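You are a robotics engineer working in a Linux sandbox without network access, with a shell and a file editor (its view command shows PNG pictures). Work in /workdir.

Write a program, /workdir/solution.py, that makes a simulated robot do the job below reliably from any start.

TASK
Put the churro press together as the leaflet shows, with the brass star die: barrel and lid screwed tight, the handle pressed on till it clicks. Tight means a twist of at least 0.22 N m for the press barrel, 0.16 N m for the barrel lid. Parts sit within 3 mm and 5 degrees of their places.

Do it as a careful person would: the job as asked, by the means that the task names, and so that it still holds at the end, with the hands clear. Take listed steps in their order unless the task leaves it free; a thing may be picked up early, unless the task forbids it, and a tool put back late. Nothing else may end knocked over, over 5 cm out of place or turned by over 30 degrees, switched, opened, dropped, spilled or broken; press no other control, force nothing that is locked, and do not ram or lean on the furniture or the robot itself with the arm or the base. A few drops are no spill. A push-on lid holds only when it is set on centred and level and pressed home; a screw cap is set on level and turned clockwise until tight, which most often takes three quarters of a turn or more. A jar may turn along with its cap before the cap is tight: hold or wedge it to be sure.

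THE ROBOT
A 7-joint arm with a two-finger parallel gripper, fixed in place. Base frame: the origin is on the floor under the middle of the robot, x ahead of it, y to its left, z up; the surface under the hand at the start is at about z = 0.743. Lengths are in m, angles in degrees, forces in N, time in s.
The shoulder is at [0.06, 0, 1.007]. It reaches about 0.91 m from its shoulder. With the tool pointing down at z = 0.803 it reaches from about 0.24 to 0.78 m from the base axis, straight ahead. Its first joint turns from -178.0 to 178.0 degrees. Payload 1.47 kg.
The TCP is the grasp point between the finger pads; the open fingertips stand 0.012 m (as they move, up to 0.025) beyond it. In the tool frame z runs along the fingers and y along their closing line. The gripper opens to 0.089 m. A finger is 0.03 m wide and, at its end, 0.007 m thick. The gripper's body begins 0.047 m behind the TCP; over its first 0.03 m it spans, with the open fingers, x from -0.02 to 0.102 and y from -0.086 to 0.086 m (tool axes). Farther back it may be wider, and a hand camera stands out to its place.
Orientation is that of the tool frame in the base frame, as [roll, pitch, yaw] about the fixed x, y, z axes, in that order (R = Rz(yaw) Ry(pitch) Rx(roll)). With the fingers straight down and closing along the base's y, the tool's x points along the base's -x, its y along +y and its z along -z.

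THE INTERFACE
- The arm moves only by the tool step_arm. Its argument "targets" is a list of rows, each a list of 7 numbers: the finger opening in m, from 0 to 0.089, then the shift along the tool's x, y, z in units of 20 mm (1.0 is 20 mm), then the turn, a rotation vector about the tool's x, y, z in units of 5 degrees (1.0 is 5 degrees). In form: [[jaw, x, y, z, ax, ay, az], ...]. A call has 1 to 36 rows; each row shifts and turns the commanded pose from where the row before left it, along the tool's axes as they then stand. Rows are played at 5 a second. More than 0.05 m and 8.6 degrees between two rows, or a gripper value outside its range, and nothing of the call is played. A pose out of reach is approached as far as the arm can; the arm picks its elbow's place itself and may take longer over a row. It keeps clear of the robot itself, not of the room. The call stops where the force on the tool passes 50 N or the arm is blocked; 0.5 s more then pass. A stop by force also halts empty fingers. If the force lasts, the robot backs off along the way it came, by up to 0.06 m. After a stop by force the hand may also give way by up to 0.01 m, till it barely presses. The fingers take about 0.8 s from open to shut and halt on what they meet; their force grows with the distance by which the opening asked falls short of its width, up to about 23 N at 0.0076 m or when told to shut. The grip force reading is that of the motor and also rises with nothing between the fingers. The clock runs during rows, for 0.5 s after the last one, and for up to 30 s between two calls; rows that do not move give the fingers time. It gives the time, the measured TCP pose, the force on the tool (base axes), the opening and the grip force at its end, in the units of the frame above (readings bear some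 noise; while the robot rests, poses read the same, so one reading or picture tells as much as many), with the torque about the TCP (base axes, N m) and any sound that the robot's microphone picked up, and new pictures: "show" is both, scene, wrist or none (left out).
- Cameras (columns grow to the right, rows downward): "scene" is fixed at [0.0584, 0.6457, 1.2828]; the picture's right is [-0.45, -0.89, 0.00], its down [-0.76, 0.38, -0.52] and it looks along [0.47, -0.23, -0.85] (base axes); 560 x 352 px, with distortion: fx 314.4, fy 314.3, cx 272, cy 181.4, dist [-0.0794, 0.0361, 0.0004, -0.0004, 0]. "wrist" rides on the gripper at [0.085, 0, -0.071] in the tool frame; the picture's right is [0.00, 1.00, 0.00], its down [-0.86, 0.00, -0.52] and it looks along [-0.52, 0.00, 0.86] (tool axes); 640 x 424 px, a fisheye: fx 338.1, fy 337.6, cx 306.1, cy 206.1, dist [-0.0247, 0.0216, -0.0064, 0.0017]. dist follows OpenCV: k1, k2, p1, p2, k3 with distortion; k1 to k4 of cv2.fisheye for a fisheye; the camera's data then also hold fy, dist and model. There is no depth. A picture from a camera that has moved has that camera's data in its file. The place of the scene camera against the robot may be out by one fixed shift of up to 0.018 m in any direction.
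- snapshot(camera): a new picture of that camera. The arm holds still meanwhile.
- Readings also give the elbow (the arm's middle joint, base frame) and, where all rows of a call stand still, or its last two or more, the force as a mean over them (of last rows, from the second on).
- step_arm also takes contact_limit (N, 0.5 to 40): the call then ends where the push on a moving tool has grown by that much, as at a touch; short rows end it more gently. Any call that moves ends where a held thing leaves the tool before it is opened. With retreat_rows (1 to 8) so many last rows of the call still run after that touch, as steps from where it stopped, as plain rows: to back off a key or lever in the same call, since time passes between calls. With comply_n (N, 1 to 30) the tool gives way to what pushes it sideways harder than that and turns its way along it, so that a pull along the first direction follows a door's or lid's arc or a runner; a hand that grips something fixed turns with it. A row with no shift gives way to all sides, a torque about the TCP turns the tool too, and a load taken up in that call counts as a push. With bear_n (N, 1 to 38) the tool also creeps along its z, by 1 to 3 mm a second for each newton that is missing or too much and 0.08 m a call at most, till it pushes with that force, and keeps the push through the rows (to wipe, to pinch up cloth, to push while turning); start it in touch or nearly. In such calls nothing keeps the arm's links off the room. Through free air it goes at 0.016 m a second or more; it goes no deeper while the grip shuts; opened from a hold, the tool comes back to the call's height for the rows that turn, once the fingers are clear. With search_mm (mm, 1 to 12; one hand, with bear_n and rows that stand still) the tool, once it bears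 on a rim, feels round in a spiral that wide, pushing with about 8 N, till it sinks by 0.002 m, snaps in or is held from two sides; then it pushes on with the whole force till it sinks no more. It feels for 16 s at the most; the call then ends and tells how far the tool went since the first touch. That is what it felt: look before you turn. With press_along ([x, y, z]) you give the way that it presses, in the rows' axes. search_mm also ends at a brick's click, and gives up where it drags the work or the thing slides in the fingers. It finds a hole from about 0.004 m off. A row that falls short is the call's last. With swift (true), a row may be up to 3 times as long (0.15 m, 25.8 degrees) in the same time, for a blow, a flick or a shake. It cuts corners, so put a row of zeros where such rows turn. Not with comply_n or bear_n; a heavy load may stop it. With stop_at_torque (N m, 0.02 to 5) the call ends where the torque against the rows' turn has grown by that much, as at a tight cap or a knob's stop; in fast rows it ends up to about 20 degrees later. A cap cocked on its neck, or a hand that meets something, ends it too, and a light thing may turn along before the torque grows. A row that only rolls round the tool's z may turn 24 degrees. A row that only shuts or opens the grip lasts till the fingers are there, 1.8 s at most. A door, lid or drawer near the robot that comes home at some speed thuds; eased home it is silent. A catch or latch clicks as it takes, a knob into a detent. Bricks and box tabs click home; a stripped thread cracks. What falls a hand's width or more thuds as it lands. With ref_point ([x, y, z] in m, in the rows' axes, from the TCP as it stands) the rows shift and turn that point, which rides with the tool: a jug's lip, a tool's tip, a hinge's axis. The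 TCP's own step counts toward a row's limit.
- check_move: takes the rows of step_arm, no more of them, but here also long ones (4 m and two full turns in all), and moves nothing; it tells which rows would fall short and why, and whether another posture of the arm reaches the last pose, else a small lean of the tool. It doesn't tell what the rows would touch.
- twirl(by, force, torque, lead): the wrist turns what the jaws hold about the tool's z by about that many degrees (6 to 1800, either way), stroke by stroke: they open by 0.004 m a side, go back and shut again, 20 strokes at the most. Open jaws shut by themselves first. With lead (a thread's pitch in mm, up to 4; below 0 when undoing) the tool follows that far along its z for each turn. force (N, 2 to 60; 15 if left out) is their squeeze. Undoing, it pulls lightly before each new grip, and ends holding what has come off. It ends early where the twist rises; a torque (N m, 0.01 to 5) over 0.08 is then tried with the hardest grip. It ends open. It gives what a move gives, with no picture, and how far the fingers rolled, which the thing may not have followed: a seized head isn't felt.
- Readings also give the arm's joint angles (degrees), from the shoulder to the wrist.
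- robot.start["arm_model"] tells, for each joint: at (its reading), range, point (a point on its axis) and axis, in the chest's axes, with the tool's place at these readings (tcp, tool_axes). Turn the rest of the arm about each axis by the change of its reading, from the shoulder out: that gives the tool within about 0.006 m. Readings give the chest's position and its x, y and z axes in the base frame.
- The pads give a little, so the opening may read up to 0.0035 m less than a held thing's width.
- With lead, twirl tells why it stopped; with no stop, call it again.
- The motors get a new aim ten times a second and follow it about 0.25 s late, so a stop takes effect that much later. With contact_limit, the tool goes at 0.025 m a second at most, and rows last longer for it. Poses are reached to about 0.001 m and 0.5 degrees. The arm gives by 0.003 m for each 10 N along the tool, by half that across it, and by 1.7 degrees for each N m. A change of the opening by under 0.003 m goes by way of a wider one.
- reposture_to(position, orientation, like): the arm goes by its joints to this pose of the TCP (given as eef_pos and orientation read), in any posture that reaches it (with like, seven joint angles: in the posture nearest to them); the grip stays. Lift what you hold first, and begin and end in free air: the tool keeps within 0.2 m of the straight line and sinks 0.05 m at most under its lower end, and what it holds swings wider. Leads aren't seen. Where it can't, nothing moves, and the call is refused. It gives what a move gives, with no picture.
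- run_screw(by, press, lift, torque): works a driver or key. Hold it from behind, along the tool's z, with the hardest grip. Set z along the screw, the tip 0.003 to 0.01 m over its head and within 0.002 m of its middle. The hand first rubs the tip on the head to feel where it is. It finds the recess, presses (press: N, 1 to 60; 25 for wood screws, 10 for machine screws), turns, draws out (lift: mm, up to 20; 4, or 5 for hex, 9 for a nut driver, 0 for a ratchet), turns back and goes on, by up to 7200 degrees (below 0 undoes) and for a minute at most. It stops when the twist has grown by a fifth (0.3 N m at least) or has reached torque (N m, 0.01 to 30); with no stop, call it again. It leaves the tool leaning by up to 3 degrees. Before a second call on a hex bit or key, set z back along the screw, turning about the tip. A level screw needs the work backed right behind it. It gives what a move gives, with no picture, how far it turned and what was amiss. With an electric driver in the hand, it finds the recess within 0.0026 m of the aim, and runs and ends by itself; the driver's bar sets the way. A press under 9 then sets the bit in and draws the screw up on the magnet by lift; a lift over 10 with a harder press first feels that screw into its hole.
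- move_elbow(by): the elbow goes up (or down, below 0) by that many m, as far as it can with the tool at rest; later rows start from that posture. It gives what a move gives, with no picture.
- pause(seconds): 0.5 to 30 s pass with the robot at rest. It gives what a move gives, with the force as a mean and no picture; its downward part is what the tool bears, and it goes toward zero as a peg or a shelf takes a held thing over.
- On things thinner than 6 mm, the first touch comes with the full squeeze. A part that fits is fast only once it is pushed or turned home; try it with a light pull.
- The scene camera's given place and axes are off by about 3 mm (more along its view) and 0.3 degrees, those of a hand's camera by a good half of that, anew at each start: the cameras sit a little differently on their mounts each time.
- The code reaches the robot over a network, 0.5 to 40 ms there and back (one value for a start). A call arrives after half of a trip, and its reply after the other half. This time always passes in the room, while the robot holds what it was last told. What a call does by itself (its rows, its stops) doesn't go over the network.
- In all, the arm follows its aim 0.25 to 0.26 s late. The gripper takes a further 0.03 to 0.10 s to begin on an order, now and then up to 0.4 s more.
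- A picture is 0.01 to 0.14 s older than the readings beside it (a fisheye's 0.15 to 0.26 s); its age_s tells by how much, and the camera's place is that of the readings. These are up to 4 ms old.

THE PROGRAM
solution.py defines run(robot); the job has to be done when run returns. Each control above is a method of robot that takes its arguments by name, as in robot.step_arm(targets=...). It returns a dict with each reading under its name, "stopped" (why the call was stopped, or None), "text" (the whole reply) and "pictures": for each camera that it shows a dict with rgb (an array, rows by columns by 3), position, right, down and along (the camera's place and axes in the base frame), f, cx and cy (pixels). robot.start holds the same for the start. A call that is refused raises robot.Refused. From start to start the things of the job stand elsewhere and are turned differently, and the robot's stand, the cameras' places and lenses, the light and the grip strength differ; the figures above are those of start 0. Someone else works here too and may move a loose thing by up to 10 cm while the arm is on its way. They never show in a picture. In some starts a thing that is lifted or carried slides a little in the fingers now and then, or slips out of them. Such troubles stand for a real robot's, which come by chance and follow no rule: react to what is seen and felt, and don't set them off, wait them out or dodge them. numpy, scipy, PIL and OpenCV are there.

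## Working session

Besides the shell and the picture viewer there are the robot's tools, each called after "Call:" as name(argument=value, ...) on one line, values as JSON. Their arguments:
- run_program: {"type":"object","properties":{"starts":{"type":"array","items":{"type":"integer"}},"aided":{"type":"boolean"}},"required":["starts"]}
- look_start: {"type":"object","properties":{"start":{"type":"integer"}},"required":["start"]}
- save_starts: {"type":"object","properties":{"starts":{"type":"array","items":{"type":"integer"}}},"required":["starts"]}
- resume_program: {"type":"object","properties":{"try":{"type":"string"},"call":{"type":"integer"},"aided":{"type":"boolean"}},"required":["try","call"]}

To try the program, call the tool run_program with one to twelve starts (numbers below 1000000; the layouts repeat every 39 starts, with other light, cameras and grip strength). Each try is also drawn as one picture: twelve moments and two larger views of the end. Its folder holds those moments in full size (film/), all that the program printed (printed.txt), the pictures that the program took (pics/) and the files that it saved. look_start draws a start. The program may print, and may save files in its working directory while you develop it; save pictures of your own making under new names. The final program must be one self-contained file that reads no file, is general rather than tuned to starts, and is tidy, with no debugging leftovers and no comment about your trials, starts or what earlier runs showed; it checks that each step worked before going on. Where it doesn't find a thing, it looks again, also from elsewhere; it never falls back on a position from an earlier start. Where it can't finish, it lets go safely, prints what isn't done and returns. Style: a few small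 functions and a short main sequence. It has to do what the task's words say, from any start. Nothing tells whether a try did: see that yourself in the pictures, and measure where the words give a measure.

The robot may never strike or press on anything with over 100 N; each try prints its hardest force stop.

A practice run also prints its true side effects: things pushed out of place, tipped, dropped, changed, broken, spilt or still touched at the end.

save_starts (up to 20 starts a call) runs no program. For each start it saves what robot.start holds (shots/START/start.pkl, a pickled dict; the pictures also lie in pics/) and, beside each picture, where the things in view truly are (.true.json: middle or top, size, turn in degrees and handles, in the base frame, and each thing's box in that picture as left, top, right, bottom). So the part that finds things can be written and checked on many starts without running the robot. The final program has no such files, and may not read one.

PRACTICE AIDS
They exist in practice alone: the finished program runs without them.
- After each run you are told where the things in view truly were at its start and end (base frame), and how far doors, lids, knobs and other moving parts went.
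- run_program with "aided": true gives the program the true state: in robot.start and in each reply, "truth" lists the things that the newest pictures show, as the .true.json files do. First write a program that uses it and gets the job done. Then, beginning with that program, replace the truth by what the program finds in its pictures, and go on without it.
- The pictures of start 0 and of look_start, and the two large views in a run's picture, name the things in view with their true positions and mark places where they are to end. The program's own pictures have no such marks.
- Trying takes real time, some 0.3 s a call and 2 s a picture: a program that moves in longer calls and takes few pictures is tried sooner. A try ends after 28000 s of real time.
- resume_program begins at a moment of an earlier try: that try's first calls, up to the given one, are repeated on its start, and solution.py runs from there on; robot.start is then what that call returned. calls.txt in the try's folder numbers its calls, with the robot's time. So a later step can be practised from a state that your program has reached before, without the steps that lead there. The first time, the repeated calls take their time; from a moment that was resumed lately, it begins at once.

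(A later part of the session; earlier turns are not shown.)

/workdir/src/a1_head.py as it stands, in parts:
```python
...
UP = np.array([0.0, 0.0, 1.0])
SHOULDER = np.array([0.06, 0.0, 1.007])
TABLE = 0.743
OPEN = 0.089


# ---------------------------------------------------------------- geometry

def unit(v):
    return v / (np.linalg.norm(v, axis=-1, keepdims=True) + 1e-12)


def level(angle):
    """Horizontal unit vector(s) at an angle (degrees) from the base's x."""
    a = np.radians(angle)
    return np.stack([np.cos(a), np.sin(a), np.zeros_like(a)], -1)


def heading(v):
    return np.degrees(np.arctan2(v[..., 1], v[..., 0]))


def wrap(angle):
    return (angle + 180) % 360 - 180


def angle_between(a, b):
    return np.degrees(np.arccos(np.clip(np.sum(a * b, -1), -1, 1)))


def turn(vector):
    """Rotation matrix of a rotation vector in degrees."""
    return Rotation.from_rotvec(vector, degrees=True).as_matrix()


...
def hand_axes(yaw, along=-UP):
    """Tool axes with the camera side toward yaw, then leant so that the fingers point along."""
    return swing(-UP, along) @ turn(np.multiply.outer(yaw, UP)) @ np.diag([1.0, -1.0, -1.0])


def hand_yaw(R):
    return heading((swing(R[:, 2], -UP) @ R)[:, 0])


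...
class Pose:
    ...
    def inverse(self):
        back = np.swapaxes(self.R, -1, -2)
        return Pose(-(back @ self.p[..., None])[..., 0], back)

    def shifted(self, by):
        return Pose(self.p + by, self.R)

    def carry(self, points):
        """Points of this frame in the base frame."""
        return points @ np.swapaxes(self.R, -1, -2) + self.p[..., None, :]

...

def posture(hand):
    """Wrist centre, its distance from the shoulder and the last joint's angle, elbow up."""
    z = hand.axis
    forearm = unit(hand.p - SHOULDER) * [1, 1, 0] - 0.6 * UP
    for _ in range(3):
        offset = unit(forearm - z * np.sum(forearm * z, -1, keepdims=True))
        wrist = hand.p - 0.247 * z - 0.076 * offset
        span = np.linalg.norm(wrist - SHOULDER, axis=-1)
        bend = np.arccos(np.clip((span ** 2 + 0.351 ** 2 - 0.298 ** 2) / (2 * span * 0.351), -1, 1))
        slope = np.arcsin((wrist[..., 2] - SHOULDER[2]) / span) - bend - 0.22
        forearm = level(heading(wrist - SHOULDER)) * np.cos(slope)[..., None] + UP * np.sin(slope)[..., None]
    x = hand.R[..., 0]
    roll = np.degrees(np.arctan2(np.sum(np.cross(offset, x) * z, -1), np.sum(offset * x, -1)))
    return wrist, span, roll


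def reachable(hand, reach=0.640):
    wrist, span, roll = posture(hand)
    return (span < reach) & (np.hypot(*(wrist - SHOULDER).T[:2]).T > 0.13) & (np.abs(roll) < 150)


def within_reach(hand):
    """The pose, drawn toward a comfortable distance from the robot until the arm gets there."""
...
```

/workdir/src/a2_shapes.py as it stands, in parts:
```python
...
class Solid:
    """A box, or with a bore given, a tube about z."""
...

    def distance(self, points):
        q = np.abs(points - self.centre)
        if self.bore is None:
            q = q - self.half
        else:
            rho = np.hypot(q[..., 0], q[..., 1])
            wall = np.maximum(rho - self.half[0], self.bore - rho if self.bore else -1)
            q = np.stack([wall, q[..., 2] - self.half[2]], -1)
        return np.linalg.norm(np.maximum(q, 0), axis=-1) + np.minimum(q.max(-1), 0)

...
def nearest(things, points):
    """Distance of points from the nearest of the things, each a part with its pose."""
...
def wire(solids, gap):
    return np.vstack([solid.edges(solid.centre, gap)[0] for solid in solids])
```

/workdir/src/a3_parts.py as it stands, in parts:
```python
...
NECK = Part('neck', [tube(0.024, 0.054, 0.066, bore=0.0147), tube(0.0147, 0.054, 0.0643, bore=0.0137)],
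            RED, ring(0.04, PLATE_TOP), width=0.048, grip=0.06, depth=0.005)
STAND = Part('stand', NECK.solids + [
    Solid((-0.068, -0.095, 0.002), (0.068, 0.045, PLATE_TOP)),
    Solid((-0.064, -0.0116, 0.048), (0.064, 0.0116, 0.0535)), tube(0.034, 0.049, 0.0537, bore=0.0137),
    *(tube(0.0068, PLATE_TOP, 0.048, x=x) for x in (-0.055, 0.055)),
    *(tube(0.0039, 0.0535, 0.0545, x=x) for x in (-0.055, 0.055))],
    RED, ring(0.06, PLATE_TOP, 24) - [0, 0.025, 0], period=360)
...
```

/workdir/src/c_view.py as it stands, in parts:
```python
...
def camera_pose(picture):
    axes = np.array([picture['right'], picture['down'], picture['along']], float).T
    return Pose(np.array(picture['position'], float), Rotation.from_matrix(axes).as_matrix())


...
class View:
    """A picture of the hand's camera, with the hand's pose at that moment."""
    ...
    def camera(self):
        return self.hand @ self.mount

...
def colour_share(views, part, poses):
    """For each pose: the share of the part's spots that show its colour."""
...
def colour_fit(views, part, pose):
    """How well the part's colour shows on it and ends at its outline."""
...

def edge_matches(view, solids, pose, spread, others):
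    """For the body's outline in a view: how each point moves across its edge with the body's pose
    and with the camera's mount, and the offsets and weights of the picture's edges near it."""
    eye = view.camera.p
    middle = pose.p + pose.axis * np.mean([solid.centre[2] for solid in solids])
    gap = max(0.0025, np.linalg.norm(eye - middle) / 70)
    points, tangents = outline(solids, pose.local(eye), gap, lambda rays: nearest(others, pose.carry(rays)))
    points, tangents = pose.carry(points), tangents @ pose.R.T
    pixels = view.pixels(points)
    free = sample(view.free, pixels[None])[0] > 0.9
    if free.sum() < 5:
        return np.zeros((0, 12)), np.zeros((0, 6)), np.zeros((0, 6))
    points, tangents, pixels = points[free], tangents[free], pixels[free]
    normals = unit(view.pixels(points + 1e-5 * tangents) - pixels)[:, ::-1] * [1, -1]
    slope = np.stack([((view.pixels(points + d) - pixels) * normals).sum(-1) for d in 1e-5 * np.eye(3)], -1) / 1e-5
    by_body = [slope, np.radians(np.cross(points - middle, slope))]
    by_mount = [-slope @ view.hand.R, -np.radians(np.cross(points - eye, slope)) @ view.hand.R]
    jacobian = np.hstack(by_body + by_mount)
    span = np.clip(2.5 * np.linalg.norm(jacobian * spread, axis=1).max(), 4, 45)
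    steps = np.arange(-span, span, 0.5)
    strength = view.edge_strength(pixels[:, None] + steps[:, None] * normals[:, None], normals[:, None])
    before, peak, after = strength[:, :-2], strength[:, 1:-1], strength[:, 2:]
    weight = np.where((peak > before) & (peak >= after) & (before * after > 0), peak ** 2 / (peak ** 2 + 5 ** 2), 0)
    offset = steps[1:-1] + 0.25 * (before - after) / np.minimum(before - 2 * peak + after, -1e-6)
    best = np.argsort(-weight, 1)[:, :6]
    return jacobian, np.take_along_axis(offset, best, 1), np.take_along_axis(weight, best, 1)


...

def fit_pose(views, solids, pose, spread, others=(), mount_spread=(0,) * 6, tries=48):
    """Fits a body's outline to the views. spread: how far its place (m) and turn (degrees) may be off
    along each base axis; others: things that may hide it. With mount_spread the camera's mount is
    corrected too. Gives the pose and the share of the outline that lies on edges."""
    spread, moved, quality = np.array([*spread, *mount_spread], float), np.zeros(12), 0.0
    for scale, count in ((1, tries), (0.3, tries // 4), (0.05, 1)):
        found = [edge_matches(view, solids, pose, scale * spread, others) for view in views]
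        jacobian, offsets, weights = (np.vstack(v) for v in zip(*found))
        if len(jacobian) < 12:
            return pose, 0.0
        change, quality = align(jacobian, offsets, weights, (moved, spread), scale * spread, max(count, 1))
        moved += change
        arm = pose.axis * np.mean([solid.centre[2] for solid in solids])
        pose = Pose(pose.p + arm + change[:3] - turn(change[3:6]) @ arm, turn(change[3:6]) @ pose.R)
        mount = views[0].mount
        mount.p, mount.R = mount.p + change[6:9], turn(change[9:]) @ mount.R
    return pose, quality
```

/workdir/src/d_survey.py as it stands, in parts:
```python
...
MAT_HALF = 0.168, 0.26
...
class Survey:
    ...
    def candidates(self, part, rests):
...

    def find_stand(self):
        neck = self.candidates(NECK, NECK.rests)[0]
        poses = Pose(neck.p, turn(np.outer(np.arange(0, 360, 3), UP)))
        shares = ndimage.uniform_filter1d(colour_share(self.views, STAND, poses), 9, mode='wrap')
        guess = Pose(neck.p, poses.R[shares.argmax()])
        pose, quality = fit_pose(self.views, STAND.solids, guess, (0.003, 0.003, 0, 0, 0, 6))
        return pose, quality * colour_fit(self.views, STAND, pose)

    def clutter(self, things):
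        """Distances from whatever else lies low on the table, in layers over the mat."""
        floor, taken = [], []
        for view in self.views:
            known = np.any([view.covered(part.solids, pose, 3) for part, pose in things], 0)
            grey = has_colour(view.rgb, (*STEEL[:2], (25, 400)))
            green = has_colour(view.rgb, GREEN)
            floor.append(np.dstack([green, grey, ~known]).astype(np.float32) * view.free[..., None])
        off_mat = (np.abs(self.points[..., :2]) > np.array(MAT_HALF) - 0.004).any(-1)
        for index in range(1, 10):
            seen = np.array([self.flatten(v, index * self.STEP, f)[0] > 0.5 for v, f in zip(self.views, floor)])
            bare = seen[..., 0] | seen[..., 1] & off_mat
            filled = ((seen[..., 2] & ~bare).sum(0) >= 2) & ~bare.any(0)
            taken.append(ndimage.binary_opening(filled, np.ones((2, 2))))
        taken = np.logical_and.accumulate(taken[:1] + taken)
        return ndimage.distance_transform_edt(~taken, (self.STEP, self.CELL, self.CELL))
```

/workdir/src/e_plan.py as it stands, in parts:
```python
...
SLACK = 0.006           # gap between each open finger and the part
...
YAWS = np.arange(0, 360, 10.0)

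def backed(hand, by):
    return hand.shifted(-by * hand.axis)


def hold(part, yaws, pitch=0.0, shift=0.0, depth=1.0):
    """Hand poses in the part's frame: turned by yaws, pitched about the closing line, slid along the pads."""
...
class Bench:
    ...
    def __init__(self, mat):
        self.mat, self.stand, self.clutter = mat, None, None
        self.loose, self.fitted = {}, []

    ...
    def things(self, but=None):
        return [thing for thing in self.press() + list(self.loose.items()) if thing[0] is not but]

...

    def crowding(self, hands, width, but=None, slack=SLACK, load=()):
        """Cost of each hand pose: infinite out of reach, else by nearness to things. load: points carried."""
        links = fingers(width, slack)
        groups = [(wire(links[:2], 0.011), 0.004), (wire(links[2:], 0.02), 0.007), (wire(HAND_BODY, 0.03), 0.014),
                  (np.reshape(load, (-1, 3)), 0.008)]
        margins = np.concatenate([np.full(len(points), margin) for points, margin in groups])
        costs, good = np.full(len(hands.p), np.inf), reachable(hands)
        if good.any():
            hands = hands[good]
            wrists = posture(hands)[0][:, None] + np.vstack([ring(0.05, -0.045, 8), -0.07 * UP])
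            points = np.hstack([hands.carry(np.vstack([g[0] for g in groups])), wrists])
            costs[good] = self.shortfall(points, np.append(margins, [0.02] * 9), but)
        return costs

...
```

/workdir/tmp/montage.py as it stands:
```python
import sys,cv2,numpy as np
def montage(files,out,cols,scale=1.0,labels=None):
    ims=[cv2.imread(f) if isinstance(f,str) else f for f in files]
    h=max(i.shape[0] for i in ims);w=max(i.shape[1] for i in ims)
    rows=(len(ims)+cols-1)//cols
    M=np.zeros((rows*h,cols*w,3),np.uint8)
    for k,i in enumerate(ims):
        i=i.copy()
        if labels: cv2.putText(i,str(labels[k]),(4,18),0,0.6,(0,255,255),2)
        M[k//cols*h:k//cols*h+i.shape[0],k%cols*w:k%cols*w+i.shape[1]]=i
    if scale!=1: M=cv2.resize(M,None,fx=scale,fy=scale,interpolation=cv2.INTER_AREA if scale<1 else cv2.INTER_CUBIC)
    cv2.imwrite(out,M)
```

```bash
cd /workdir && cat dev/ds.py dev/collect.py tmp/t10.py
```

```text
import sys,glob,pickle,os,numpy as np,cv2
sys.path.insert(0,'/workdir/tmp')
from montage import montage
exec(''.join(open(f).read() for f in sorted(glob.glob('/workdir/src/*.py'))))
np.set_printoptions(precision=4,suppress=True,linewidth=200)
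RUNS=sorted(glob.glob('/workdir/runs/01[45]_*'))
def load(run):
    D=pickle.load(open(run+'/log.pkl','rb')); mount=Pose(*D['mount']); V={}; T={}
    gain=find_mat([l['pic'] for l in D['log'][:5]])[1]
    for l in D['log']:
        v=View(l['pic'],Pose(l['p'],l['R']),mount,l['w'],gain); v.l=l; V.setdefault(l['tag'],[]).append(v)
        T.update({t['name']:t for t in l['truth']})
    return V,T,mount,Pose(*D['mat'])
def true_stand(T):
    s=T['churro press stand']; p=np.array([*s['centre'][:2],TABLE])+0.025*level(s['yaw']+90.0)
    return Pose(p,turn(s['yaw']*UP))
def overlay(v,solids,pose,zoom=4,half=None,gap=0.004):
    P,_=outline(solids,pose.local(v.camera.p),gap); u=v.pixels(pose.carry(P))
    c=(u.min(0)+u.max(0))/2; h=half or int((u.max(0)-u.min(0)).max()/2+10)
    z=zoom if half else 440/(2*h)
    M=np.array([[z,0,(h-c[0])*z],[0,z,(h-c[1])*z]]); n=int(round(2*h*z))
    im=cv2.warpAffine(v.picture['rgb'][:,:,::-1].copy(),M,(n,n),flags=cv2.INTER_CUBIC)
    fr=sample(v.free,u[None])[0]>0.9
    for q,f in zip(u@M[:,:2].T+M[:,2],fr): cv2.circle(im,(int(q[0]*16),int(q[1]*16)),20,(255,255,0) if f else (255,0,255),-1,cv2.LINE_AA,4)
    return im
def use_given(V,m):
    for vs in V.values():
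        for v in vs: v.hand=camera_pose(v.picture)@m.inverse()
def edge_report(items,span=0.004,minn=60):
    """items: (view, solids, pose). Hough over the two offsets of each edge."""
    acc={}; d=np.arange(-span,span+1e-9,0.0002); D1,D2=np.meshgrid(d,d,indexing='ij')
    for v,solids,pose in items:
        eye=pose.local(v.camera.p)
        for si,s in enumerate(solids):
            P,Tn=s.edges(eye,0.003)
            rays=P[:,None]+unit(eye-P)[:,None]*np.geomspace(0.0004,0.13,40)[:,None]
            ok=distance(solids,rays).min(1)>-0.0001; P,Tn=P[ok],Tn[ok]
            if not len(P): continue
            W=pose.carry(P); u=v.pixels(W); n=unit(v.pixels(W+1e-5*Tn@pose.R.T)-u)[:,::-1]*[1,-1]
            G=np.stack([((v.pixels(W+e)-u)*n).sum(-1) for e in 1e-5*np.eye(3)],-1)/1e-5@pose.R
            st=np.arange(-16,16.01,0.25); S=v.edge_strength(u[:,None]+st[:,None]*n[:,None],n[:,None])
            pk=np.zeros_like(S); c=(S[:,1:-1]>S[:,:-2])&(S[:,1:-1]>=S[:,2:]); pk[:,1:-1]=c*S[:,1:-1]**2/(S[:,1:-1]**2+25)
            pk=ndimage.gaussian_filter1d(pk,2.0,axis=1)*5.0
            fr=sample(v.free,u[None])[0]>.9
            for p,t,g,row in zip(P[fr],Tn[fr],G[fr],pk[fr]):
                q=p-s.centre
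                if s.bore is not None:
                    e1=unit(q*[1,1,0])
                    if abs(t[2])>.9: key=(si,'side',round(np.hypot(*q[:2]),4),0); e2=0*UP
                    else: key=(si,'ring',round(np.hypot(*q[:2]),4),round(p[2],4)); e2=UP
                else:
                    k=int(np.argmax(abs(t)))
                    if k==2: continue
                    j=1-k; e1=np.eye(3)[j]*np.sign(q[j]); e2=UP; key=(si,'xy'[j],round(abs(p[j]) if abs(s.centre[j])<1e-6 else p[j],4),round(p[2],4))
                a=acc.setdefault(key,[0,0]); a[0]=a[0]+np.interp(D1*(g@e1)+D2*(g@e2),st,row); a[1]+=1
    for key,(A,n) in sorted(acc.items()):
        if n<minn: continue
        A=A/n; Z=A-2e3*D2**2; i,j=np.unravel_index(Z.argmax(),A.shape); c=len(d)//2; i0=A[:,c].argmax()
        print('  ',*key,'n',n,'now %.2f'%A[c,c],'| out %+.1f up %+.1f -> %.2f'%(d[i]*1e3,d[j]*1e3,A[i,j]),'| out only %+.1f -> %.2f'%(d[i0]*1e3,A[i0,c]))
def load_cal(run):
    V,T,m,mat=load(run); f='/workdir/tmp/cal_'+os.path.basename(run)+'.pkl'
    if not os.path.exists(f):
        s,q=fit_pose(V['cal']+V['survey'],STAND.solids,true_stand(T),(.002,.002,.0002,0,0,1),(),(.002,.002,.002,.15,.15,.15),tries=16)
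        pickle.dump((m.p,m.R,s.p,s.R),open(f,'wb'))
    m.p,m.R,sp,sR=pickle.load(open(f,'rb'))
    return V,T,m,mat,Pose(sp,sR)

TN={'seal':'barrel seal','star die':'star die','barrel':'press barrel','plunger':'press plunger','lid':'barrel lid','handle':'wooden handle','drip dish':'drip dish','stand':'churro press stand'}
NOTES=[]
def note(*a): NOTES.append(a)


import pickle
def grid(centre, half, cell):
    x, y = (np.arange(-h, h + 1e-9, cell) for h in half)
    return centre.carry(np.stack([*np.meshgrid(x, y), np.zeros((len(y), len(x)))], -1).reshape(-1, 3)).reshape(len(y), len(x), 3)

def find_mat(pictures):
    points = grid(Pose(np.array([0.4, 0, TABLE]), np.eye(3)), (0.7, 1.0), 0.005)
    green = np.zeros(points.shape[:2], bool)
    for picture in pictures:
        r, g, b = np.moveaxis(sample(picture['rgb'], project(picture, camera_pose(picture).local(points))).astype(float), -1, 0)
        green |= (g > 1.12 * r) & (g > 1.05 * b) & (g > 30)
    labels, count = ndimage.label(ndimage.binary_opening(green, iterations=2))
    cells = points[labels == 1 + np.argmax(np.bincount(labels.ravel())[1:])]
    (x, y), size, angle = cv2.minAreaRect(cells[:, :2].astype(np.float32))
    yaw = angle + (90 if size[0] > size[1] else 0)
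    centre = np.array([x, y, TABLE])
    if level(yaw) @ (centre - SHOULDER) < 0: yaw += 180
    return Pose(centre, turn(yaw * UP))

def run(robot):
    arm = Arm(robot); log = []
    T = {}
    def snap(tag):
        arm.still(); r = robot.snapshot(camera='wrist')
        for t in r['truth']:
            if 'divider' not in t['name'] and t['name'] in T and np.linalg.norm(np.subtract(t['centre'], T[t['name']]['centre'])) > 0.004: print('MOVED', t['name'], T[t['name']]['centre'], t['centre'], t['tilt'], 'at', tag, arm.reply['time'])
            T[t['name']] = t
        log.append(dict(tag=tag, pic=r['pictures']['wrist'], p=arm.pose.p, R=arm.pose.R, w=arm.width, truth=r['truth'], q=arm.reply['joint angles'], aim=(arm.aim.p, arm.aim.R), elbow=arm.reply['elbow']))
        e = np.linalg.norm(arm.aim.p - arm.pose.p)
        if e > 0.004 or abs(posture(arm.pose)[2] - arm.roll) > 50: print(tag, 'off', round(e,4), 'roll', round(float(posture(arm.pose)[2])), arm.roll)
    def go(*g):
        if not arm.move(*g): print('STOP', arm.stopped)
    mat = find_mat(robot.start['pictures'].values())
    out = mat.R[:, 0]; yaw = heading(out)
    R = hand_axes(yaw, unit(0.55 * out - UP))
    arm.jaw = 0.0
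    for k, (a, b) in enumerate(((-0.07, 0.15), (0.07, 0.15), (0, 0), (-0.07, -0.15), (0.07, -0.15))):
        eye = mat.carry(np.array([[a, b, 0.44]]))[0]
        go(within_reach(Pose(eye - R @ arm.mount.p, R))); snap('survey')
    s = T['churro press stand']; neck = np.array(s['centre']) + 0.025 * level(s['yaw'] + 90.0); neck[2] = 0.9
    arm.jaw = OPEN; b = heading(neck - SHOULDER)
    for k, dy in enumerate((-120, 0, 120)):
        g = within_reach(Pose(neck, hand_axes(b + dy)))
        go(*([g.shifted(0.08 * UP)] if k == 0 else []), g); snap('cal')
    rng = np.random.default_rng(int(neck[0] * 1e4))
    for n in ['barrel seal', 'star die', 'press barrel', 'press plunger', 'barrel lid', 'wooden handle', 'drip dish']:
        t = T[n]; p = np.array([*t['centre'][:2], t['foot_top_z'][1]]); b = heading(p - SHOULDER)
        y = b + rng.uniform(-100, 100)
        for lean in (0, 0.2, 0.4, 0.6, 0.8):
            z = unit(lean * level(b) - UP)
            g = Pose(p - z * max(0.08, (0.86 - p[2]) / -z[2]), hand_axes(y, z))
            if reachable(g, 0.62): break
        hi = lambda q: within_reach(Pose(np.array([*q.p[:2], 0.95]), q.R))
        go(hi(arm.aim), hi(g), g); snap(n)
    go(hi(arm.aim)); snap('end')
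    pickle.dump(dict(log=log, mat=(mat.p, mat.R), mount=(arm.mount.p, arm.mount.R)), open('log.pkl', 'wb'))
exec(open('dev/ds.py').read())
import time
ims=[]
for run in RUNS[int(sys.argv[1])::2]:
    V,T,m,mat,st=load_cal(run); t0=time.time(); NOTES.clear()
    S=Survey(V['survey'],mat); B=Bench(mat); B.stand,q=S.find_stand(); bad=''
    for part in PARTS:
        t=T[TN[part.name]]; p,q=S.find(part); e=np.linalg.norm(p.p+p.axis*t['size'][2]/2-t['centre'])*1e3
        if e>3 or q<0.4: bad+=' %s e%.0f q%.2f'%(part.name,e,q)
        p,q=fit_pose(V[TN[part.name]],part.solids,p,(.003,.003,.002,5,5,5))
        B.loose[part]=p
    B.clutter=S.clutter(B.things()); t1=time.time()
    rgb=S.flatten(S.views[2],0.01,S.views[2].rgb)[0][:,:,::-1].clip(0,255).astype(np.uint8); h=(B.clutter==0).sum(0)
    ims.append(np.where(h[...,None]>0,np.dstack([255-h*25,0*h,h*25]),rgb).astype(np.uint8).transpose(1,0,2)[::-1,::-1].copy())
    r=np.hypot(*(B.stand.p-SHOULDER)[:2])
    if r>0.665: B.stand=B.stand.shifted(-(r-0.665)*level(heading(B.stand.p-SHOULDER)))
    for part in PARTS:
        B.plan_grasp(part,V['cal'][0].hand,[]); del B.loose[part]
        if part is not DISH: B.fitted.append(part)
    B.plan_push(B.stand.p-DISH_DROP*B.stand.R[:,1])
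    print(run[-7:],'r%.2f'%r,' '.join('%s %s/%s'%(str(n[-3])[-4:],n[-2],n[-1]) for n in NOTES),'%.0fs %.0fs'%(t1-t0,time.time()-t1),bad,flush=True)
montage(ims,'tmp/m%s.png'%sys.argv[1],3)
```

```bash
cd /workdir && cat dev/x2.py | head -150; cat dev/base.py | head -120; ls runs | tail -40
```

```text
def run(robot):
    a = Arm(robot); log=[]
    def snap(tag,cam='wrist'):
        r=a.snap(cam); log.append(dict(tag=tag,pic=r['pictures'][cam],p=a.p,R=a.R,w=a.r['width'],truth=r.get('truth'),q=a.r['joint angles'])); pickle.dump(log,open('log.pkl','wb')); return r
    def tr(*names,sn=True):
        T={t['name']:t for t in (snap(names[0]) if sn else a.r).get('truth',[])}
        print('   TRUTH',[(n[-6:],T.get(n) and (T[n]['centre'],T[n]['yaw'],T[n]['tilt'])) for n in names])
    def pick(xy,ztip,w,yaw,hi=0.95,op=None):
        a.go([*a.p[:2],hi]); a.jaw=op or min(0.089,w+0.016); a.go([*xy,hi],down(yaw))
        z=ztip+tip(w); a.trim([*xy,z+0.025]); a.go([*xy,z]); a.grip(0); a.go([*xy,hi]); a.grip(0,3); a.say('lifted')
    e=lambda y:np.array([np.cos(np.radians(y)),np.sin(np.radians(y))])
    if abs(a.p[0]-0.3231)>0.002:
        sc=robot.start['pictures']['scene']
        p=np.array([0.42,-0.1,0.98]); v=p+[0,0,0.09]-sc['position']; h=np.degrees(np.arctan2(v[1],v[0])); print('h',h)
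        for yaw,w in ((h,0.089),(h,0.0),(h-90,0.046)):
            a.jaw=w; a.go(p,down(yaw)); a.grip(w); a.say('shape'); snap('shape','scene')
        c=np.array([0.517,0.183]); n=c+0.025*e(-16)
        a.jaw=0.089
        for y,z in ((-120,0.93),(-60,0.93),(0,0.93),(60,0.93),(120,0.93),(120,0.86),(60,0.86),(0,0.86),(-60,0.86)):
            a.go([*n,z],down(y)); a.grip(0.089); snap('cal')
        a.jaw=0.07; a.go([*n,0.9],down(74)); a.trim([*n,0.7975+tip(0.049)]); a.grip(0); a.say('grip')
        for k in range(6):
            a.go(a.cp+[0,0,0.0015]); a.grip(0,3); a.say('up'); tr('churro press stand',sn=False)
        a.grip(0.07); a.trim([*n,0.7975+tip(0.049)]); a.grip(0)
        for k in range(4):
            a.go(a.cp+[0.0,-0.015,0],step=0.004); a.say('drag'); tr('churro press stand',sn=False)
        for k in range(4):
            a.go(a.cp,down(74+10*k+10),turn=3); a.say('turn'); tr('churro press stand',sn=False)
        a.grip(0.07); a.go([*a.cp[:2],0.95]); tr('churro press stand')
        return
    n=np.array([0.624,0.185])
    pick([0.342,0.034],0.747,0.058,90,hi=0.85)
    d=n-[0.076,0]
    a.go([*d,0.85],down(170)); a.go([*d,0.755+0.004+tip(0.058)+0.006]); a.go([*d,0.753+tip(0.058)],step=0.003,contact_limit=3); a.say('set'); a.grip(0.072); a.go([*d,0.85]); tr('drip dish')
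    pick([0.462,-0.023],0.7436,0.059,90)
    a.go([*n,0.95]); a.trim([*n,0.833])
    a.go([*n,0.815],step=0.003,contact_limit=3); a.say('down')
    if a.p[2]>0.821: a.grip(0,3,bear_n=5,search_mm=3); a.say('search')
    a.grip(0.072); a.go([*n,0.88])
    pick([0.639,0.353],0.825,0.056,90,hi=0.96)
    a.go([*n,0.96],down(90)); a.trim([*n,0.809+0.082+tip(0.056)+0.004])
    a.go([*n,0.795+0.082+tip(0.056)],step=0.003,contact_limit=5); a.say('down'); tr('press barrel')
    a.take(robot.twirl(by=705,force=20,lead=3)); a.say('twirl'); tr('press barrel','churro press stand')
    a.grip(0.07)
    y=a.r['orientation'][2]+a.r['joint angles'][6]+60
    for yy in np.linspace(a.r['orientation'][2],y,4)[1:]: a.go(a.cp,down(yy))
    a.grip(0); a.say('regrip')
    for k in range(26):
        a.go(a.cp,a.cR@Rot.from_euler('z',1.5,degrees=True).as_matrix())
        print(k,a.r['orientation'][2],a.r['ft_torque'][2],a.r.get('heard'),end=' '); tr('press barrel','churro press stand',sn=False)
        if a.r['ft_torque'][2]>0.7: break
    a.grip(0.07); a.go([*n,0.98]); tr('press barrel','churro press stand')
    R=down(170)
    a.go(a.cp,down(120)); a.go([0.48,0.185,0.98],R)
    R=Rot.from_euler('y',-20,degrees=True).as_matrix()@down(180)
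    def pose(s): return np.array([n[0]-s,n[1],0.758])-R@[0.015,0,0.0242]
    a.jaw=0.0; a.go(pose(0.135)+[0,0,0.15],R); a.go(pose(0.135)+[0,0,0.02]); a.go(pose(0.135),step=0.004,contact_limit=3); a.say('ready'); tr('drip dish')
    a.go(pose(0.05),step=0.004,contact_limit=4); a.say('pushed'); tr('drip dish','churro press stand'); snap('push','scene')
    a.go(pose(0.09)+[0,0,0.01]); tr('drip dish')
import numpy as np, cv2, pickle
from scipy.spatial.transform import Rotation as Rot

def down(yaw):
    return Rot.from_euler('xyz', [180, 0, yaw], degrees=True).as_matrix()
def tip(w): return 0.012+np.sqrt(0.055**2-(0.035465-(0.089-w)/2)**2)-0.042039

class Arm:
    def __init__(s, robot):
        s.robot = robot; s.jaw = 0.089; s.take(robot.start, True)
    def take(s, r, sync=True):
        s.r = r
        s.p = np.array(r['eef_pos'], float)
        s.R = Rot.from_euler('xyz', r['orientation'], degrees=True).as_matrix()
        if sync: s.cp, s.cR = s.p.copy(), s.R.copy()
        return r
    def rows(s, p, R, step=0.04, turn=8.0):
        p0, R0 = s.cp, s.cR
        d = np.asarray(p) - p0
        rv = Rot.from_matrix(R0.T @ R).as_rotvec()
        n = max(1, int(np.ceil(max(np.linalg.norm(d)/step, np.degrees(np.linalg.norm(rv))/turn))))
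        out = []
        for k in range(n):
            Rk = R0 @ Rot.from_rotvec(rv*k/n).as_matrix()
            out.append([s.jaw, *(Rk.T @ d/n/0.02), *(np.degrees(rv)/n/5)])
        return [[float(v) for v in r] for r in out]
    def go(s, p, R=None, step=0.04, turn=8.0, **kw):
        R = s.cR if R is None else R
        rows = s.rows(p, R, step=step, turn=turn)
        while rows:
            part, rows = rows[:36], rows[36:]
            r = s.take(s.robot.step_arm(targets=part, **kw))
            if r['stopped']: return r
        if not set(kw) & {'bear_n','comply_n'}: s.cp, s.cR = np.array(p,float), R
        return r
    def trim(s, p, R=None, tol=0.0004):
        s.go(p, R)
        for _ in range(6):
            e = np.array(p) - s.p
            if np.linalg.norm(e[:2]) < tol and abs(e[2]) < 0.001: break
            s.go(s.cp + 0.6*e)
    def grip(s, w, n=1, **kw):
        s.jaw = w
        return s.take(s.robot.step_arm(targets=[[w,0,0,0,0,0,0]]*n, **kw), bool(kw))
    def snap(s, cam='wrist'):
        return s.robot.snapshot(camera=cam)
    def say(s, tag=''):
        r = s.r
        print(tag, 't', r['time'], 'p', r['eef_pos'], 'o', r['orientation'], 'F', r.get('mean force',r['wrist_force']), 'T', r['ft_torque'], 'w', r['width'], 'g', r['gripper_force'], 'j7', r['joint angles'][6], 'STOP' if r['stopped'] else '', (r['stopped'] or '')[:150], {k:v for k,v in r.items() if k not in ('time','eef_pos','orientation','wrist_force','ft_torque','width','gripper_force','joint angles','stopped','text','pictures','elbow','chest position','chest axes','truth','arm_model','mean force',"joints allow a turn about the tool's z of") and not k.startswith('stopped')} or '')
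002_start1
004_start0
005_start0
006_start30
007_start30
008_start30
009_start30
010_start30
011_start30
012_start0
012_start30
013_start19
013_start30
014_start0
014_start13
014_start2
014_start4
014_start6
014_start7
015_start42
015_start48
015_start49
015_start50
015_start56
015_start59
015_start64
015_start68
015_start71
015_start73
015_start75
015_start77
```

View /workdir/start0/pics/000_scene.png

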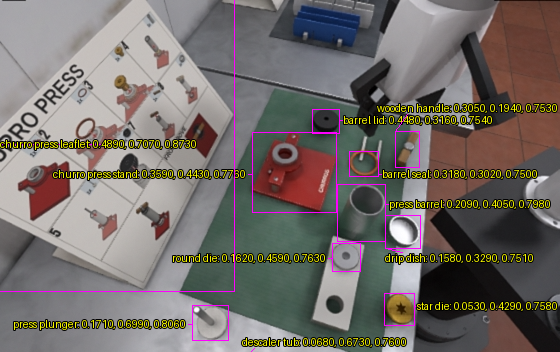

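Call:
look_start(start=73)

```text
time: 0.0
eef_pos: [0.2704, 0.2669, 1.047]
orientation: [180.0, 0.0, 180.0]
wrist_force: [0.9, 0.4, -0.1]
ft_torque: [0.0, 0.0, 0.02]
width: 0.089
gripper_force: 0.1
joint angles: [51.1, -27.2, 0.5, 129.6, 0.2, 77.6, -128.5]
elbow: [0.0055, -0.067, 1.2907]
chest position: [0.0001, -0.0, 1.0069]
chest axes: [[1.0, 0.0, 0.0], [0.0, 1.0, 0.0], [0.0, 0.0, 1.0]]
pictures: runs/016_start73/pics/000_scene.png, runs/016_start73/pics/000_wrist.png
```

View /workdir/runs/016_start73/pics/000_scene.png

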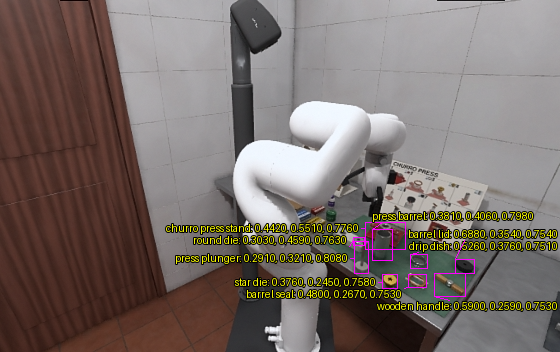

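```bash
cd /workdir && ls runs/015_start73 runs/015_start73/pics | head -30; cat runs/015_start73/pics/001_wrist.json; echo; head -5 runs/015_start73/calls.txt | cut -c1-300; df -h /workdir | tail -1; cat tmp/montage.py; cat runs/013_start30/printed.txt | cut -c1-260 | tail -42
```

```text
runs/015_start73:
calls.txt
film
film.png
log.pkl
pics
printed.txt
solution.py

runs/015_start73/pics:
000_scene.json
000_scene.png
000_wrist.json
000_wrist.png
004_wrist.json
004_wrist.png
007_wrist.json
007_wrist.png
010_wrist.json
010_wrist.png
014_wrist.json
014_wrist.png
017_wrist.json
017_wrist.png
021_wrist.json
021_wrist.png
025_wrist.json
025_wrist.png
028_wrist.json
028_wrist.png

1 4.5 s step_arm
2 5.2 s step_arm
3 5.2 s snapshot
4 6.8 s step_arm
5 7.5 s step_arm
/dev/vda        252G  2.0G   80G   3% /
import sys,cv2,numpy as np
def montage(files,out,cols,scale=1.0,labels=None):
    ims=[cv2.imread(f) if isinstance(f,str) else f for f in files]
    h=max(i.shape[0] for i in ims);w=max(i.shape[1] for i in ims)
    rows=(len(ims)+cols-1)//cols
    M=np.zeros((rows*h,cols*w,3),np.uint8)
    for k,i in enumerate(ims):
        i=i.copy()
        if labels: cv2.putText(i,str(labels[k]),(4,18),0,0.6,(0,255,255),2)
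        M[k//cols*h:k//cols*h+i.shape[0],k%cols*w:k%cols*w+i.shape[1]]=i
    if scale!=1: M=cv2.resize(M,None,fx=scale,fy=scale,interpolation=cv2.INTER_AREA if scale<1 else cv2.INTER_CUBIC)
    cv2.imwrite(out,M)
   TRUTH [('p dish', ([0.547, 0.184, 0.763], -10.0, 0))]
lifted t 36.1 p [0.4632, -0.0241, 0.9508] o [-179.9, -0.2, 90.1] F [0.07, -0.17, 0.03] T [0.0, 0.01, -0.01] w 0.0586 g 27.3 j7 -89.8   
down t 44.8 p [0.6247, 0.1846, 0.8309] o [-179.9, -0.2, 90.1] F [0.4, -0.7, 1.3] T [-0.02, 0.0, 0.02] w 0.0586 g 27.3 j7 -76.6 STOP stopped in row 3: the force on the tool changed by as much as was asked; the commanded pose now lies on the row's line, as far a
search t 54.9 p [0.6234, 0.185, 0.827] o [-179.8, -0.2, 90.7] F [-0.35, -0.02, 4.79] T [0.01, 0.03, 0.02] w 0.0586 g 27.2 j7 -76.9 STOP stopped in row 3: it sank and bears again, or is held from two sides; the commanded pose is now the measured one {'the tool 
lifted t 70.1 p [0.6383, 0.3521, 0.9613] o [-179.8, 0.0, 89.8] F [0.05, 0.07, -1.73] T [0.01, 0.01, 0.0] w 0.0553 g 28.0 j7 -60.2   
down t 74.6 p [0.6237, 0.1848, 0.9167] o [179.9, -0.2, 89.9] F [-0.9, -0.9, 0.5] T [0.01, 0.01, 0.01] w 0.0551 g 27.7 j7 -74.9 STOP stopped in row 3: the force on the tool changed by as much as was asked; the commanded pose now lies on the row's line, as far a
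   TRUTH [('barrel', ([0.624, 0.185, 0.868], -170.0, 0))]
twirl t 115.2 p [0.6236, 0.185, 0.9106] o [179.9, 0.2, -75.4] F [-0.06, 0.01, -0.14] T [0.01, -0.03, -0.03] w 0.0701 g 0.0 j7 87.4   {'fingers rolled': 705.0, 'strokes': 5}
   TRUTH [('barrel', ([0.624, 0.185, 0.858], -155.0, 0)), (' stand', ([0.599, 0.185, 0.776], -90.0, 0))]
regrip t 123.4 p [0.6235, 0.1856, 0.9103] o [179.8, 0.1, 72.1] F [2.03, 0.79, 0.07] T [0.0, 0.06, 0.0] w 0.0556 g 27.8 j7 -51.8   
0 70.9 0.03 None    TRUTH [('barrel', ([0.624, 0.185, 0.858], -156.0, 0)), (' stand', ([0.599, 0.185, 0.776], -90.0, 0))]
1 69.2 0.05 None    TRUTH [('barrel', ([0.624, 0.185, 0.858], -158.0, 0)), (' stand', ([0.599, 0.185, 0.776], -90.0, 0))]
2 67.8 0.05 None    TRUTH [('barrel', ([0.624, 0.185, 0.858], -159.0, 0)), (' stand', ([0.599, 0.185, 0.776], -90.0, 0))]
3 66.3 0.0 None    TRUTH [('barrel', ([0.624, 0.185, 0.858], -161.0, 0)), (' stand', ([0.599, 0.185, 0.776], -90.0, 0))]
4 64.9 0.05 None    TRUTH [('barrel', ([0.624, 0.185, 0.858], -162.0, 0)), (' stand', ([0.599, 0.185, 0.776], -90.0, 0))]
5 63.2 0.05 None    TRUTH [('barrel', ([0.624, 0.185, 0.858], -164.0, 0)), (' stand', ([0.599, 0.185, 0.776], -90.0, 0))]
6 61.8 0.04 None    TRUTH [('barrel', ([0.624, 0.185, 0.858], -165.0, 0)), (' stand', ([0.599, 0.185, 0.776], -90.0, 0))]
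7 60.4 0.04 None    TRUTH [('barrel', ([0.624, 0.185, 0.858], -167.0, 0)), (' stand', ([0.599, 0.185, 0.776], -90.0, 0))]
8 58.6 -0.05 None    TRUTH [('barrel', ([0.624, 0.185, 0.858], -168.0, 0)), (' stand', ([0.599, 0.185, 0.776], -90.0, 0))]
9 57.1 0.02 None    TRUTH [('barrel', ([0.624, 0.185, 0.858], -170.0, 0)), (' stand', ([0.599, 0.185, 0.776], -90.0, 0))]
10 55.7 -0.01 None    TRUTH [('barrel', ([0.624, 0.185, 0.858], -171.0, 0)), (' stand', ([0.599, 0.185, 0.776], -90.0, 0))]
11 53.9 -0.03 None    TRUTH [('barrel', ([0.624, 0.185, 0.858], -173.0, 0)), (' stand', ([0.599, 0.185, 0.776], -90.0, 0))]
12 52.5 -0.04 None    TRUTH [('barrel', ([0.624, 0.185, 0.858], -174.0, 0)), (' stand', ([0.599, 0.185, 0.776], -90.0, 0))]
13 51.2 -0.03 None    TRUTH [('barrel', ([0.624, 0.185, 0.858], -175.0, 0)), (' stand', ([0.599, 0.185, 0.776], -90.0, 0))]
14 49.4 0.02 None    TRUTH [('barrel', ([0.624, 0.185, 0.858], -177.0, 0)), (' stand', ([0.599, 0.185, 0.776], -90.0, 0))]
15 48.0 0.01 None    TRUTH [('barrel', ([0.624, 0.185, 0.858], -178.0, 0)), (' stand', ([0.599, 0.185, 0.776], -90.0, 0))]
16 46.7 0.05 None    TRUTH [('barrel', ([0.624, 0.185, 0.858], -180.0, 0)), (' stand', ([0.599, 0.185, 0.776], -90.0, 0))]
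17 44.9 -0.01 None    TRUTH [('barrel', ([0.624, 0.185, 0.858], 179.0, 0)), (' stand', ([0.599, 0.185, 0.776], -90.0, 0))]
18 43.6 0.04 None    TRUTH [('barrel', ([0.624, 0.185, 0.858], 177.0, 0)), (' stand', ([0.599, 0.185, 0.776], -90.0, 0))]
19 42.3 0.0 None    TRUTH [('barrel', ([0.624, 0.185, 0.858], 176.0, 0)), (' stand', ([0.599, 0.185, 0.776], -90.0, 0))]
20 40.6 -0.03 None    TRUTH [('barrel', ([0.624, 0.185, 0.858], 174.0, 0)), (' stand', ([0.599, 0.185, 0.776], -90.0, 0))]
21 39.1 -0.03 None    TRUTH [('barrel', ([0.624, 0.185, 0.858], 173.0, 0)), (' stand', ([0.599, 0.185, 0.776], -90.0, 0))]
22 37.5 0.0 None    TRUTH [('barrel', ([0.624, 0.185, 0.858], 171.0, 0)), (' stand', ([0.599, 0.185, 0.776], -90.0, 0))]
23 36.2 0.06 None    TRUTH [('barrel', ([0.624, 0.185, 0.858], 170.0, 0)), (' stand', ([0.599, 0.185, 0.776], -90.0, 0))]
24 34.7 0.09 None    TRUTH [('barrel', ([0.624, 0.185, 0.858], 169.0, 0)), (' stand', ([0.599, 0.185, 0.776], -90.0, 0))]
25 33.1 0.03 None    TRUTH [('barrel', ([0.624, 0.185, 0.858], 167.0, 0)), (' stand', ([0.599, 0.185, 0.776], -90.0, 0))]
   TRUTH [('barrel', ([0.624, 0.185, 0.858], 167.0, 0)), (' stand', ([0.599, 0.185, 0.776], -90.0, 0))]
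ready t 155.2 p [0.4953, 0.1844, 0.7851] o [-179.8, 20.2, 180.0] F [-0.4, 0.1, -0.2] T [0.0, -0.01, 0.03] w 0.0 g 21.6 j7 -110.7   
   TRUTH [('p dish', ([0.547, 0.184, 0.763], -10.0, 0))]
pushed t 160.2 p [0.5724, 0.1849, 0.7854] o [-179.8, 20.3, -179.9] F [0.2, 0.3, 0.1] T [-0.01, -0.02, 0.0] w 0.0 g 21.3 j7 -121.0 STOP stopped in row 22: the force on the tool changed by as much as was asked; the commanded pose now lies on the row's line, as f
   TRUTH [('p dish', ([0.624, 0.184, 0.763], -11.0, 0)), (' stand', ([0.599, 0.185, 0.776], -90.0, 0))]
   TRUTH [('p dish', ([0.624, 0.184, 0.763], -11.0, 0))]cat: runs/015_start73/pics/001_wrist.json: No such file or directory
```

```bash
cd /workdir && python - <<'EOF'
import re
def sub(f, a, b, n=1):
    s=open(f).read(); assert s.count(a)>=1, (f,a); s=s.replace(a,b) if n==0 else s.replace(a,b,n); open(f,'w').write(s)

sub('src/a1_head.py', "OPEN = 0.089\n", '''OPEN = 0.089


class Trouble(Exception):
    """A step did not go as planned."""
''')
sub('src/a1_head.py', '''def posture(hand):''', '''def stack(poses):
    return Pose(np.array([pose.p for pose in poses]), np.array([pose.R for pose in poses]))


def backed(hand, by):
    return hand.shifted(-by * hand.axis)


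def posture(hand):''')
sub('src/e_plan.py', '''def backed(hand, by):
    return hand.shifted(-by * hand.axis)


''', '')
sub('src/a2_shapes.py', '''    def distance(self, points):
        q = np.abs''', '''    def raised(self, by):
        return Solid(self.centre - self.half + by * UP, self.centre + self.half + by * UP, self.bore)

    def distance(self, points):
        q = np.abs''')

# fit_pose with axes
sub('src/c_view.py', "def edge_matches(view, solids, pose, spread, others):", "def edge_matches(view, solids, pose, spread, axes, others):")
sub('src/c_view.py', "by_body = [slope, np.radians(np.cross(points - middle, slope))]", "by_body = [slope @ axes, np.radians(np.cross(points - middle, slope)) @ axes]")
sub('src/c_view.py', '''def fit_pose(views, solids, pose, spread, others=(), mount_spread=(0,) * 6, tries=48):
    """Fits a body's outline to the views. spread: how far its place (m) and turn (degrees) may be off
    along each base axis; others''', '''def fit_pose(views, solids, pose, spread, others=(), mount_spread=(0,) * 6, tries=48, axes=np.eye(3)):
    """Fits a body's outline to the views. spread: how far its place (m) and turn (degrees) may be off
    along each of the axes; others''')
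sub('src/c_view.py', "edge_matches(view, solids, pose, scale * spread, others)", "edge_matches(view, solids, pose, scale * spread, axes, others)")
sub('src/c_view.py', '''        pose = Pose(pose.p + arm + change[:3] - turn(change[3:6]) @ arm, turn(change[3:6]) @ pose.R)
''', '''        spin = turn(axes @ change[3:6])
        pose = Pose(pose.p + arm + axes @ change[:3] - spin @ arm, spin @ pose.R)
''')
sub('src/d_survey.py', '''    def find_stand(self):
        neck = self.candidates(NECK, NECK.rests)[0]
        poses = Pose(neck.p, turn(np.outer(np.arange(0, 360, 3), UP)))
        shares = ndimage.uniform_filter1d(colour_share(self.views, STAND, poses), 9, mode='wrap')
        guess = Pose(neck.p, poses.R[shares.argmax()])
        pose, quality = fit_pose(self.views, STAND.solids, guess, (0.003, 0.003, 0, 0, 0, 6))
        return pose, quality * colour_fit(self.views, STAND, pose)
''', '''    def find_stand(self, fitted):
        """The same for the stand with the parts that are on it: first its neck, then the way it faces."""
        neck, press = self.candidates(with_parts(NECK, fitted), NECK.rests)[0], with_parts(STAND, fitted)
        poses = Pose(neck.p, turn(np.outer(np.arange(0, 360, 3), UP)))
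        shares = ndimage.uniform_filter1d(colour_share(self.views, press, poses), 9, mode='wrap')
        guess = Pose(neck.p, poses.R[shares.argmax()])
        pose, quality = fit_pose(self.views, press.solids, guess, (0.003, 0.003, 0, 0, 0, 6))
        return pose, quality * colour_fit(self.views, press, pose)
''')
sub('src/d_survey.py', "np.array(MAT_HALF) - 0.004", "np.array(MAT_HALF) - 0.010")
open('src/a3_parts.py','a').write('''

def with_parts(base, parts):
    """The stand and the parts in their places on it, as one body."""
    return replace(base, solids=base.solids + [solid.raised(part.seat) for part in parts for solid in part.solids])
''')
EOF
cat > src/b_arm.py <<'EOF'


# ---------------------------------------------------------------- the arm

class Arm:
    """Moves the hand to poses in the base frame and keeps the newest readings."""

    def __init__(self, robot):
        self.robot, self.jaw, self.gain, self.sounds = robot, OPEN, np.ones(3), []
        self.read(robot.start)
        self.mount = self.pose.inverse() @ camera_pose(robot.start['pictures']['wrist'])

    def read(self, reply):
        R = Rotation.from_euler('xyz', reply['orientation'], degrees=True).as_matrix()
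        self.pose = self.aim = Pose(np.array(reply['eef_pos'], float), R)
        self.width, self.roll = reply['width'], reply['joint angles'][6]
        self.force, self.torque = np.array(reply['wrist_force']), np.array(reply['ft_torque'])
        self.stopped = reply['stopped']
        self.sounds += [str(reply['heard'])] if reply.get('heard') else []
        return not self.stopped

    def path(self, goals, step=0.04, twist=8.0):
        """Poses through the goals; the hand turns the way that keeps its last joint in range."""
        poses, first = [], self.aim
        free_yaw = heading(first.p - SHOULDER) - self.roll
        yaw = free_yaw + wrap(hand_yaw(first.R) - free_yaw)
        for goal in goals:
            first_yaw, free_yaw = yaw, heading(goal.p - SHOULDER) - posture(goal)[2]
            yaw += wrap(hand_yaw(goal.R) - yaw)
            if abs(yaw - free_yaw) > 180 and abs(yaw - first_yaw) > 20:
                yaw = free_yaw + wrap(yaw - free_yaw)
            angle = 1.1 * np.hypot(yaw - first_yaw, angle_between(first.axis, goal.axis))
            count = int(max(np.linalg.norm(goal.p - first.p) / step, angle / twist)) + 1
            for t in np.arange(1, count + 1) / count:
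                R = hand_axes(first_yaw + t * (yaw - first_yaw), unit(first.axis + t * (goal.axis - first.axis)))
                poses.append(Pose(first.p + t * (goal.p - first.p), R))
            first = goal
        return poses

    def move(self, *goals, step=0.04, twist=8.0, **options):
        """True if the hand got to the last goal without a stop."""
        poses = stack([self.aim, *self.path(goals, step, twist)])
        steps = poses[:-1].inverse() @ poses[1:]
        spins = Rotation.from_matrix(steps.R).as_rotvec(degrees=True)
        rows = np.column_stack([np.full(len(spins), self.jaw), steps.p / 0.02, spins / 5]).tolist()
        for first in range(0, len(rows), 36):
            if not self.read(self.robot.step_arm(targets=rows[first:first + 36], **options)):
                return False
        self.aim = goals[-1]
        return True

    def go(self, *goals, **options):
        if not self.move(*goals, **options):
            raise Trouble(f'a move was cut short: {self.stopped}')

    def settle(self, goal, point=(0, 0, 0)):
        """Moves to a near goal and trims away what the joints' friction leaves at a point of the tool."""
        self.go(goal, step=0.02, twist=5)
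        for _ in range(6):
            error = goal.p - self.pose.p + (goal.R - self.pose.R) @ point
            if np.linalg.norm(error * [1, 1, 0.5]) < 0.0003:
                break
            self.go(self.aim.shifted(0.6 * error))

    def feel(self, by, limit=4.0):
        """Moves slowly until the hand meets something; True if it did."""
        return not self.move(self.aim.shifted(by), step=0.003, contact_limit=limit)

    def still(self, count=1, **options):
        aim = self.aim
        if self.read(self.robot.step_arm(targets=[[self.jaw] + [0.0] * 6] * count, **options)) and not options:
            self.aim = aim

    def grip(self, width):
        self.jaw = float(min(width, OPEN))
        self.still()

    def look(self):
        self.still()
        picture = self.robot.snapshot(camera='wrist')['pictures']['wrist']
        return View(picture, self.pose, self.mount, self.width, self.gain)
EOF
cat >> src/e_plan.py <<'EOF'

    def plan_route(self, arm, goal, part=None, grip=None):
        """Two poses on the way to the goal, over whatever stands between and no higher than that needs."""
        load = grip.inverse().carry(wire(part.solids, 0.014)) if part else ()
        lowest = max(arm.aim.p[2], goal.p[2])
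        if not part and np.linalg.norm((goal.p - arm.aim.p)[:2]) > 0.08:
            lowest = max(lowest, TABLE + 0.18)
        best, best_cost = [], np.inf
        for z in lowest + np.arange(0, 0.3, 0.025):
            via = [within_reach(end.shifted((z - end.p[2]) * UP)) for end in (arm.aim, goal)]
            hands = stack(arm.path([*via, goal], 0.02, 12))
            far = np.minimum(*(np.linalg.norm(hands.p - end.p, axis=1) for end in (arm.aim, goal)))
            sunk = hands.shifted(-np.outer(np.minimum(far / 2, 0.015), UP))
            costs = self.crowding(sunk, max(arm.width, arm.jaw), part, 0.0, load, reach=0.7)
            cost = np.minimum(costs, 30 + 0.5 * costs.clip(0, 100)).sum() + 60 * (z - lowest)
            if cost < best_cost:
                best, best_cost = via, cost
            if best_cost < 60 * (z + 0.025 - lowest):
                break
        return best

    def plan_look(self, arm, target, views):
        """A free pose of the open hand that shows a point well, from another side than the views do."""
        leans = [-UP] + [unit(level(way) * slope - UP) for slope in (0.45, 0.9) for way in np.arange(0, 360, 45.0)]
        R = np.vstack([hand_axes(YAWS[::3], np.tile(lean, (12, 1))) for lean in leans])
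        best, best_cost = None, np.inf
        for back in (0.06, 0.1, 0.15, 0.22):
            hands = backed(Pose(target, R), back)
            eyes = (hands @ arm.mount).p
            sights = unit(eyes - target)
            cost = 60 * back + 0.02 * angle_between(hands.axis, -UP) + 0.15 * abs(angle_between(sights, UP) - 35)
            cost += 0.008 * Rotation.from_matrix(arm.aim.R.T @ R).magnitude() * 57.3
            for view in views:
                cost += 0.25 * np.maximum(55 - angle_between(sights, unit(view.camera.p - target)), 0)
            rays = target + sights[:, None] * np.linspace(0.04, 0.2, 17)[:, None]
            cost += 3 * (nearest(self.things(), rays) < 0.004).sum(1)
            for some in np.array_split(np.argsort(cost), 6):
                if cost[some[0]] < best_cost:
                    total = cost[some] + self.crowding(hands[some].shifted(-0.01 * UP), OPEN, None, 0.0)
                    if total.min() < best_cost:
                        best, best_cost = hands[some[total.argmin()]], total.min()
        return best
EOF
python - <<'EOF'
def sub(f, a, b):
    s=open(f).read(); assert s.count(a)==1, (f,a); open(f,'w').write(s.replace(a,b))
f='/workdir/src/e_plan.py'
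sub(f,"def crowding(self, hands, width, but=None, slack=SLACK, load=()):","def crowding(self, hands, width, but=None, slack=SLACK, load=(), reach=0.640):")
sub(f,"np.full(len(hands.p), np.inf), reachable(hands)","np.full(len(hands.p), np.inf), reachable(hands, reach)")
sub(f,'''        self.mat, self.stand, self.clutter = mat, None, None
        self.loose, self.fitted = {}, []''','''        self.mat, self.stand, self.clutter = mat, None, None
        self.loose, self.fitted = {}, []''')
EOF
```

```text
(no output)
```

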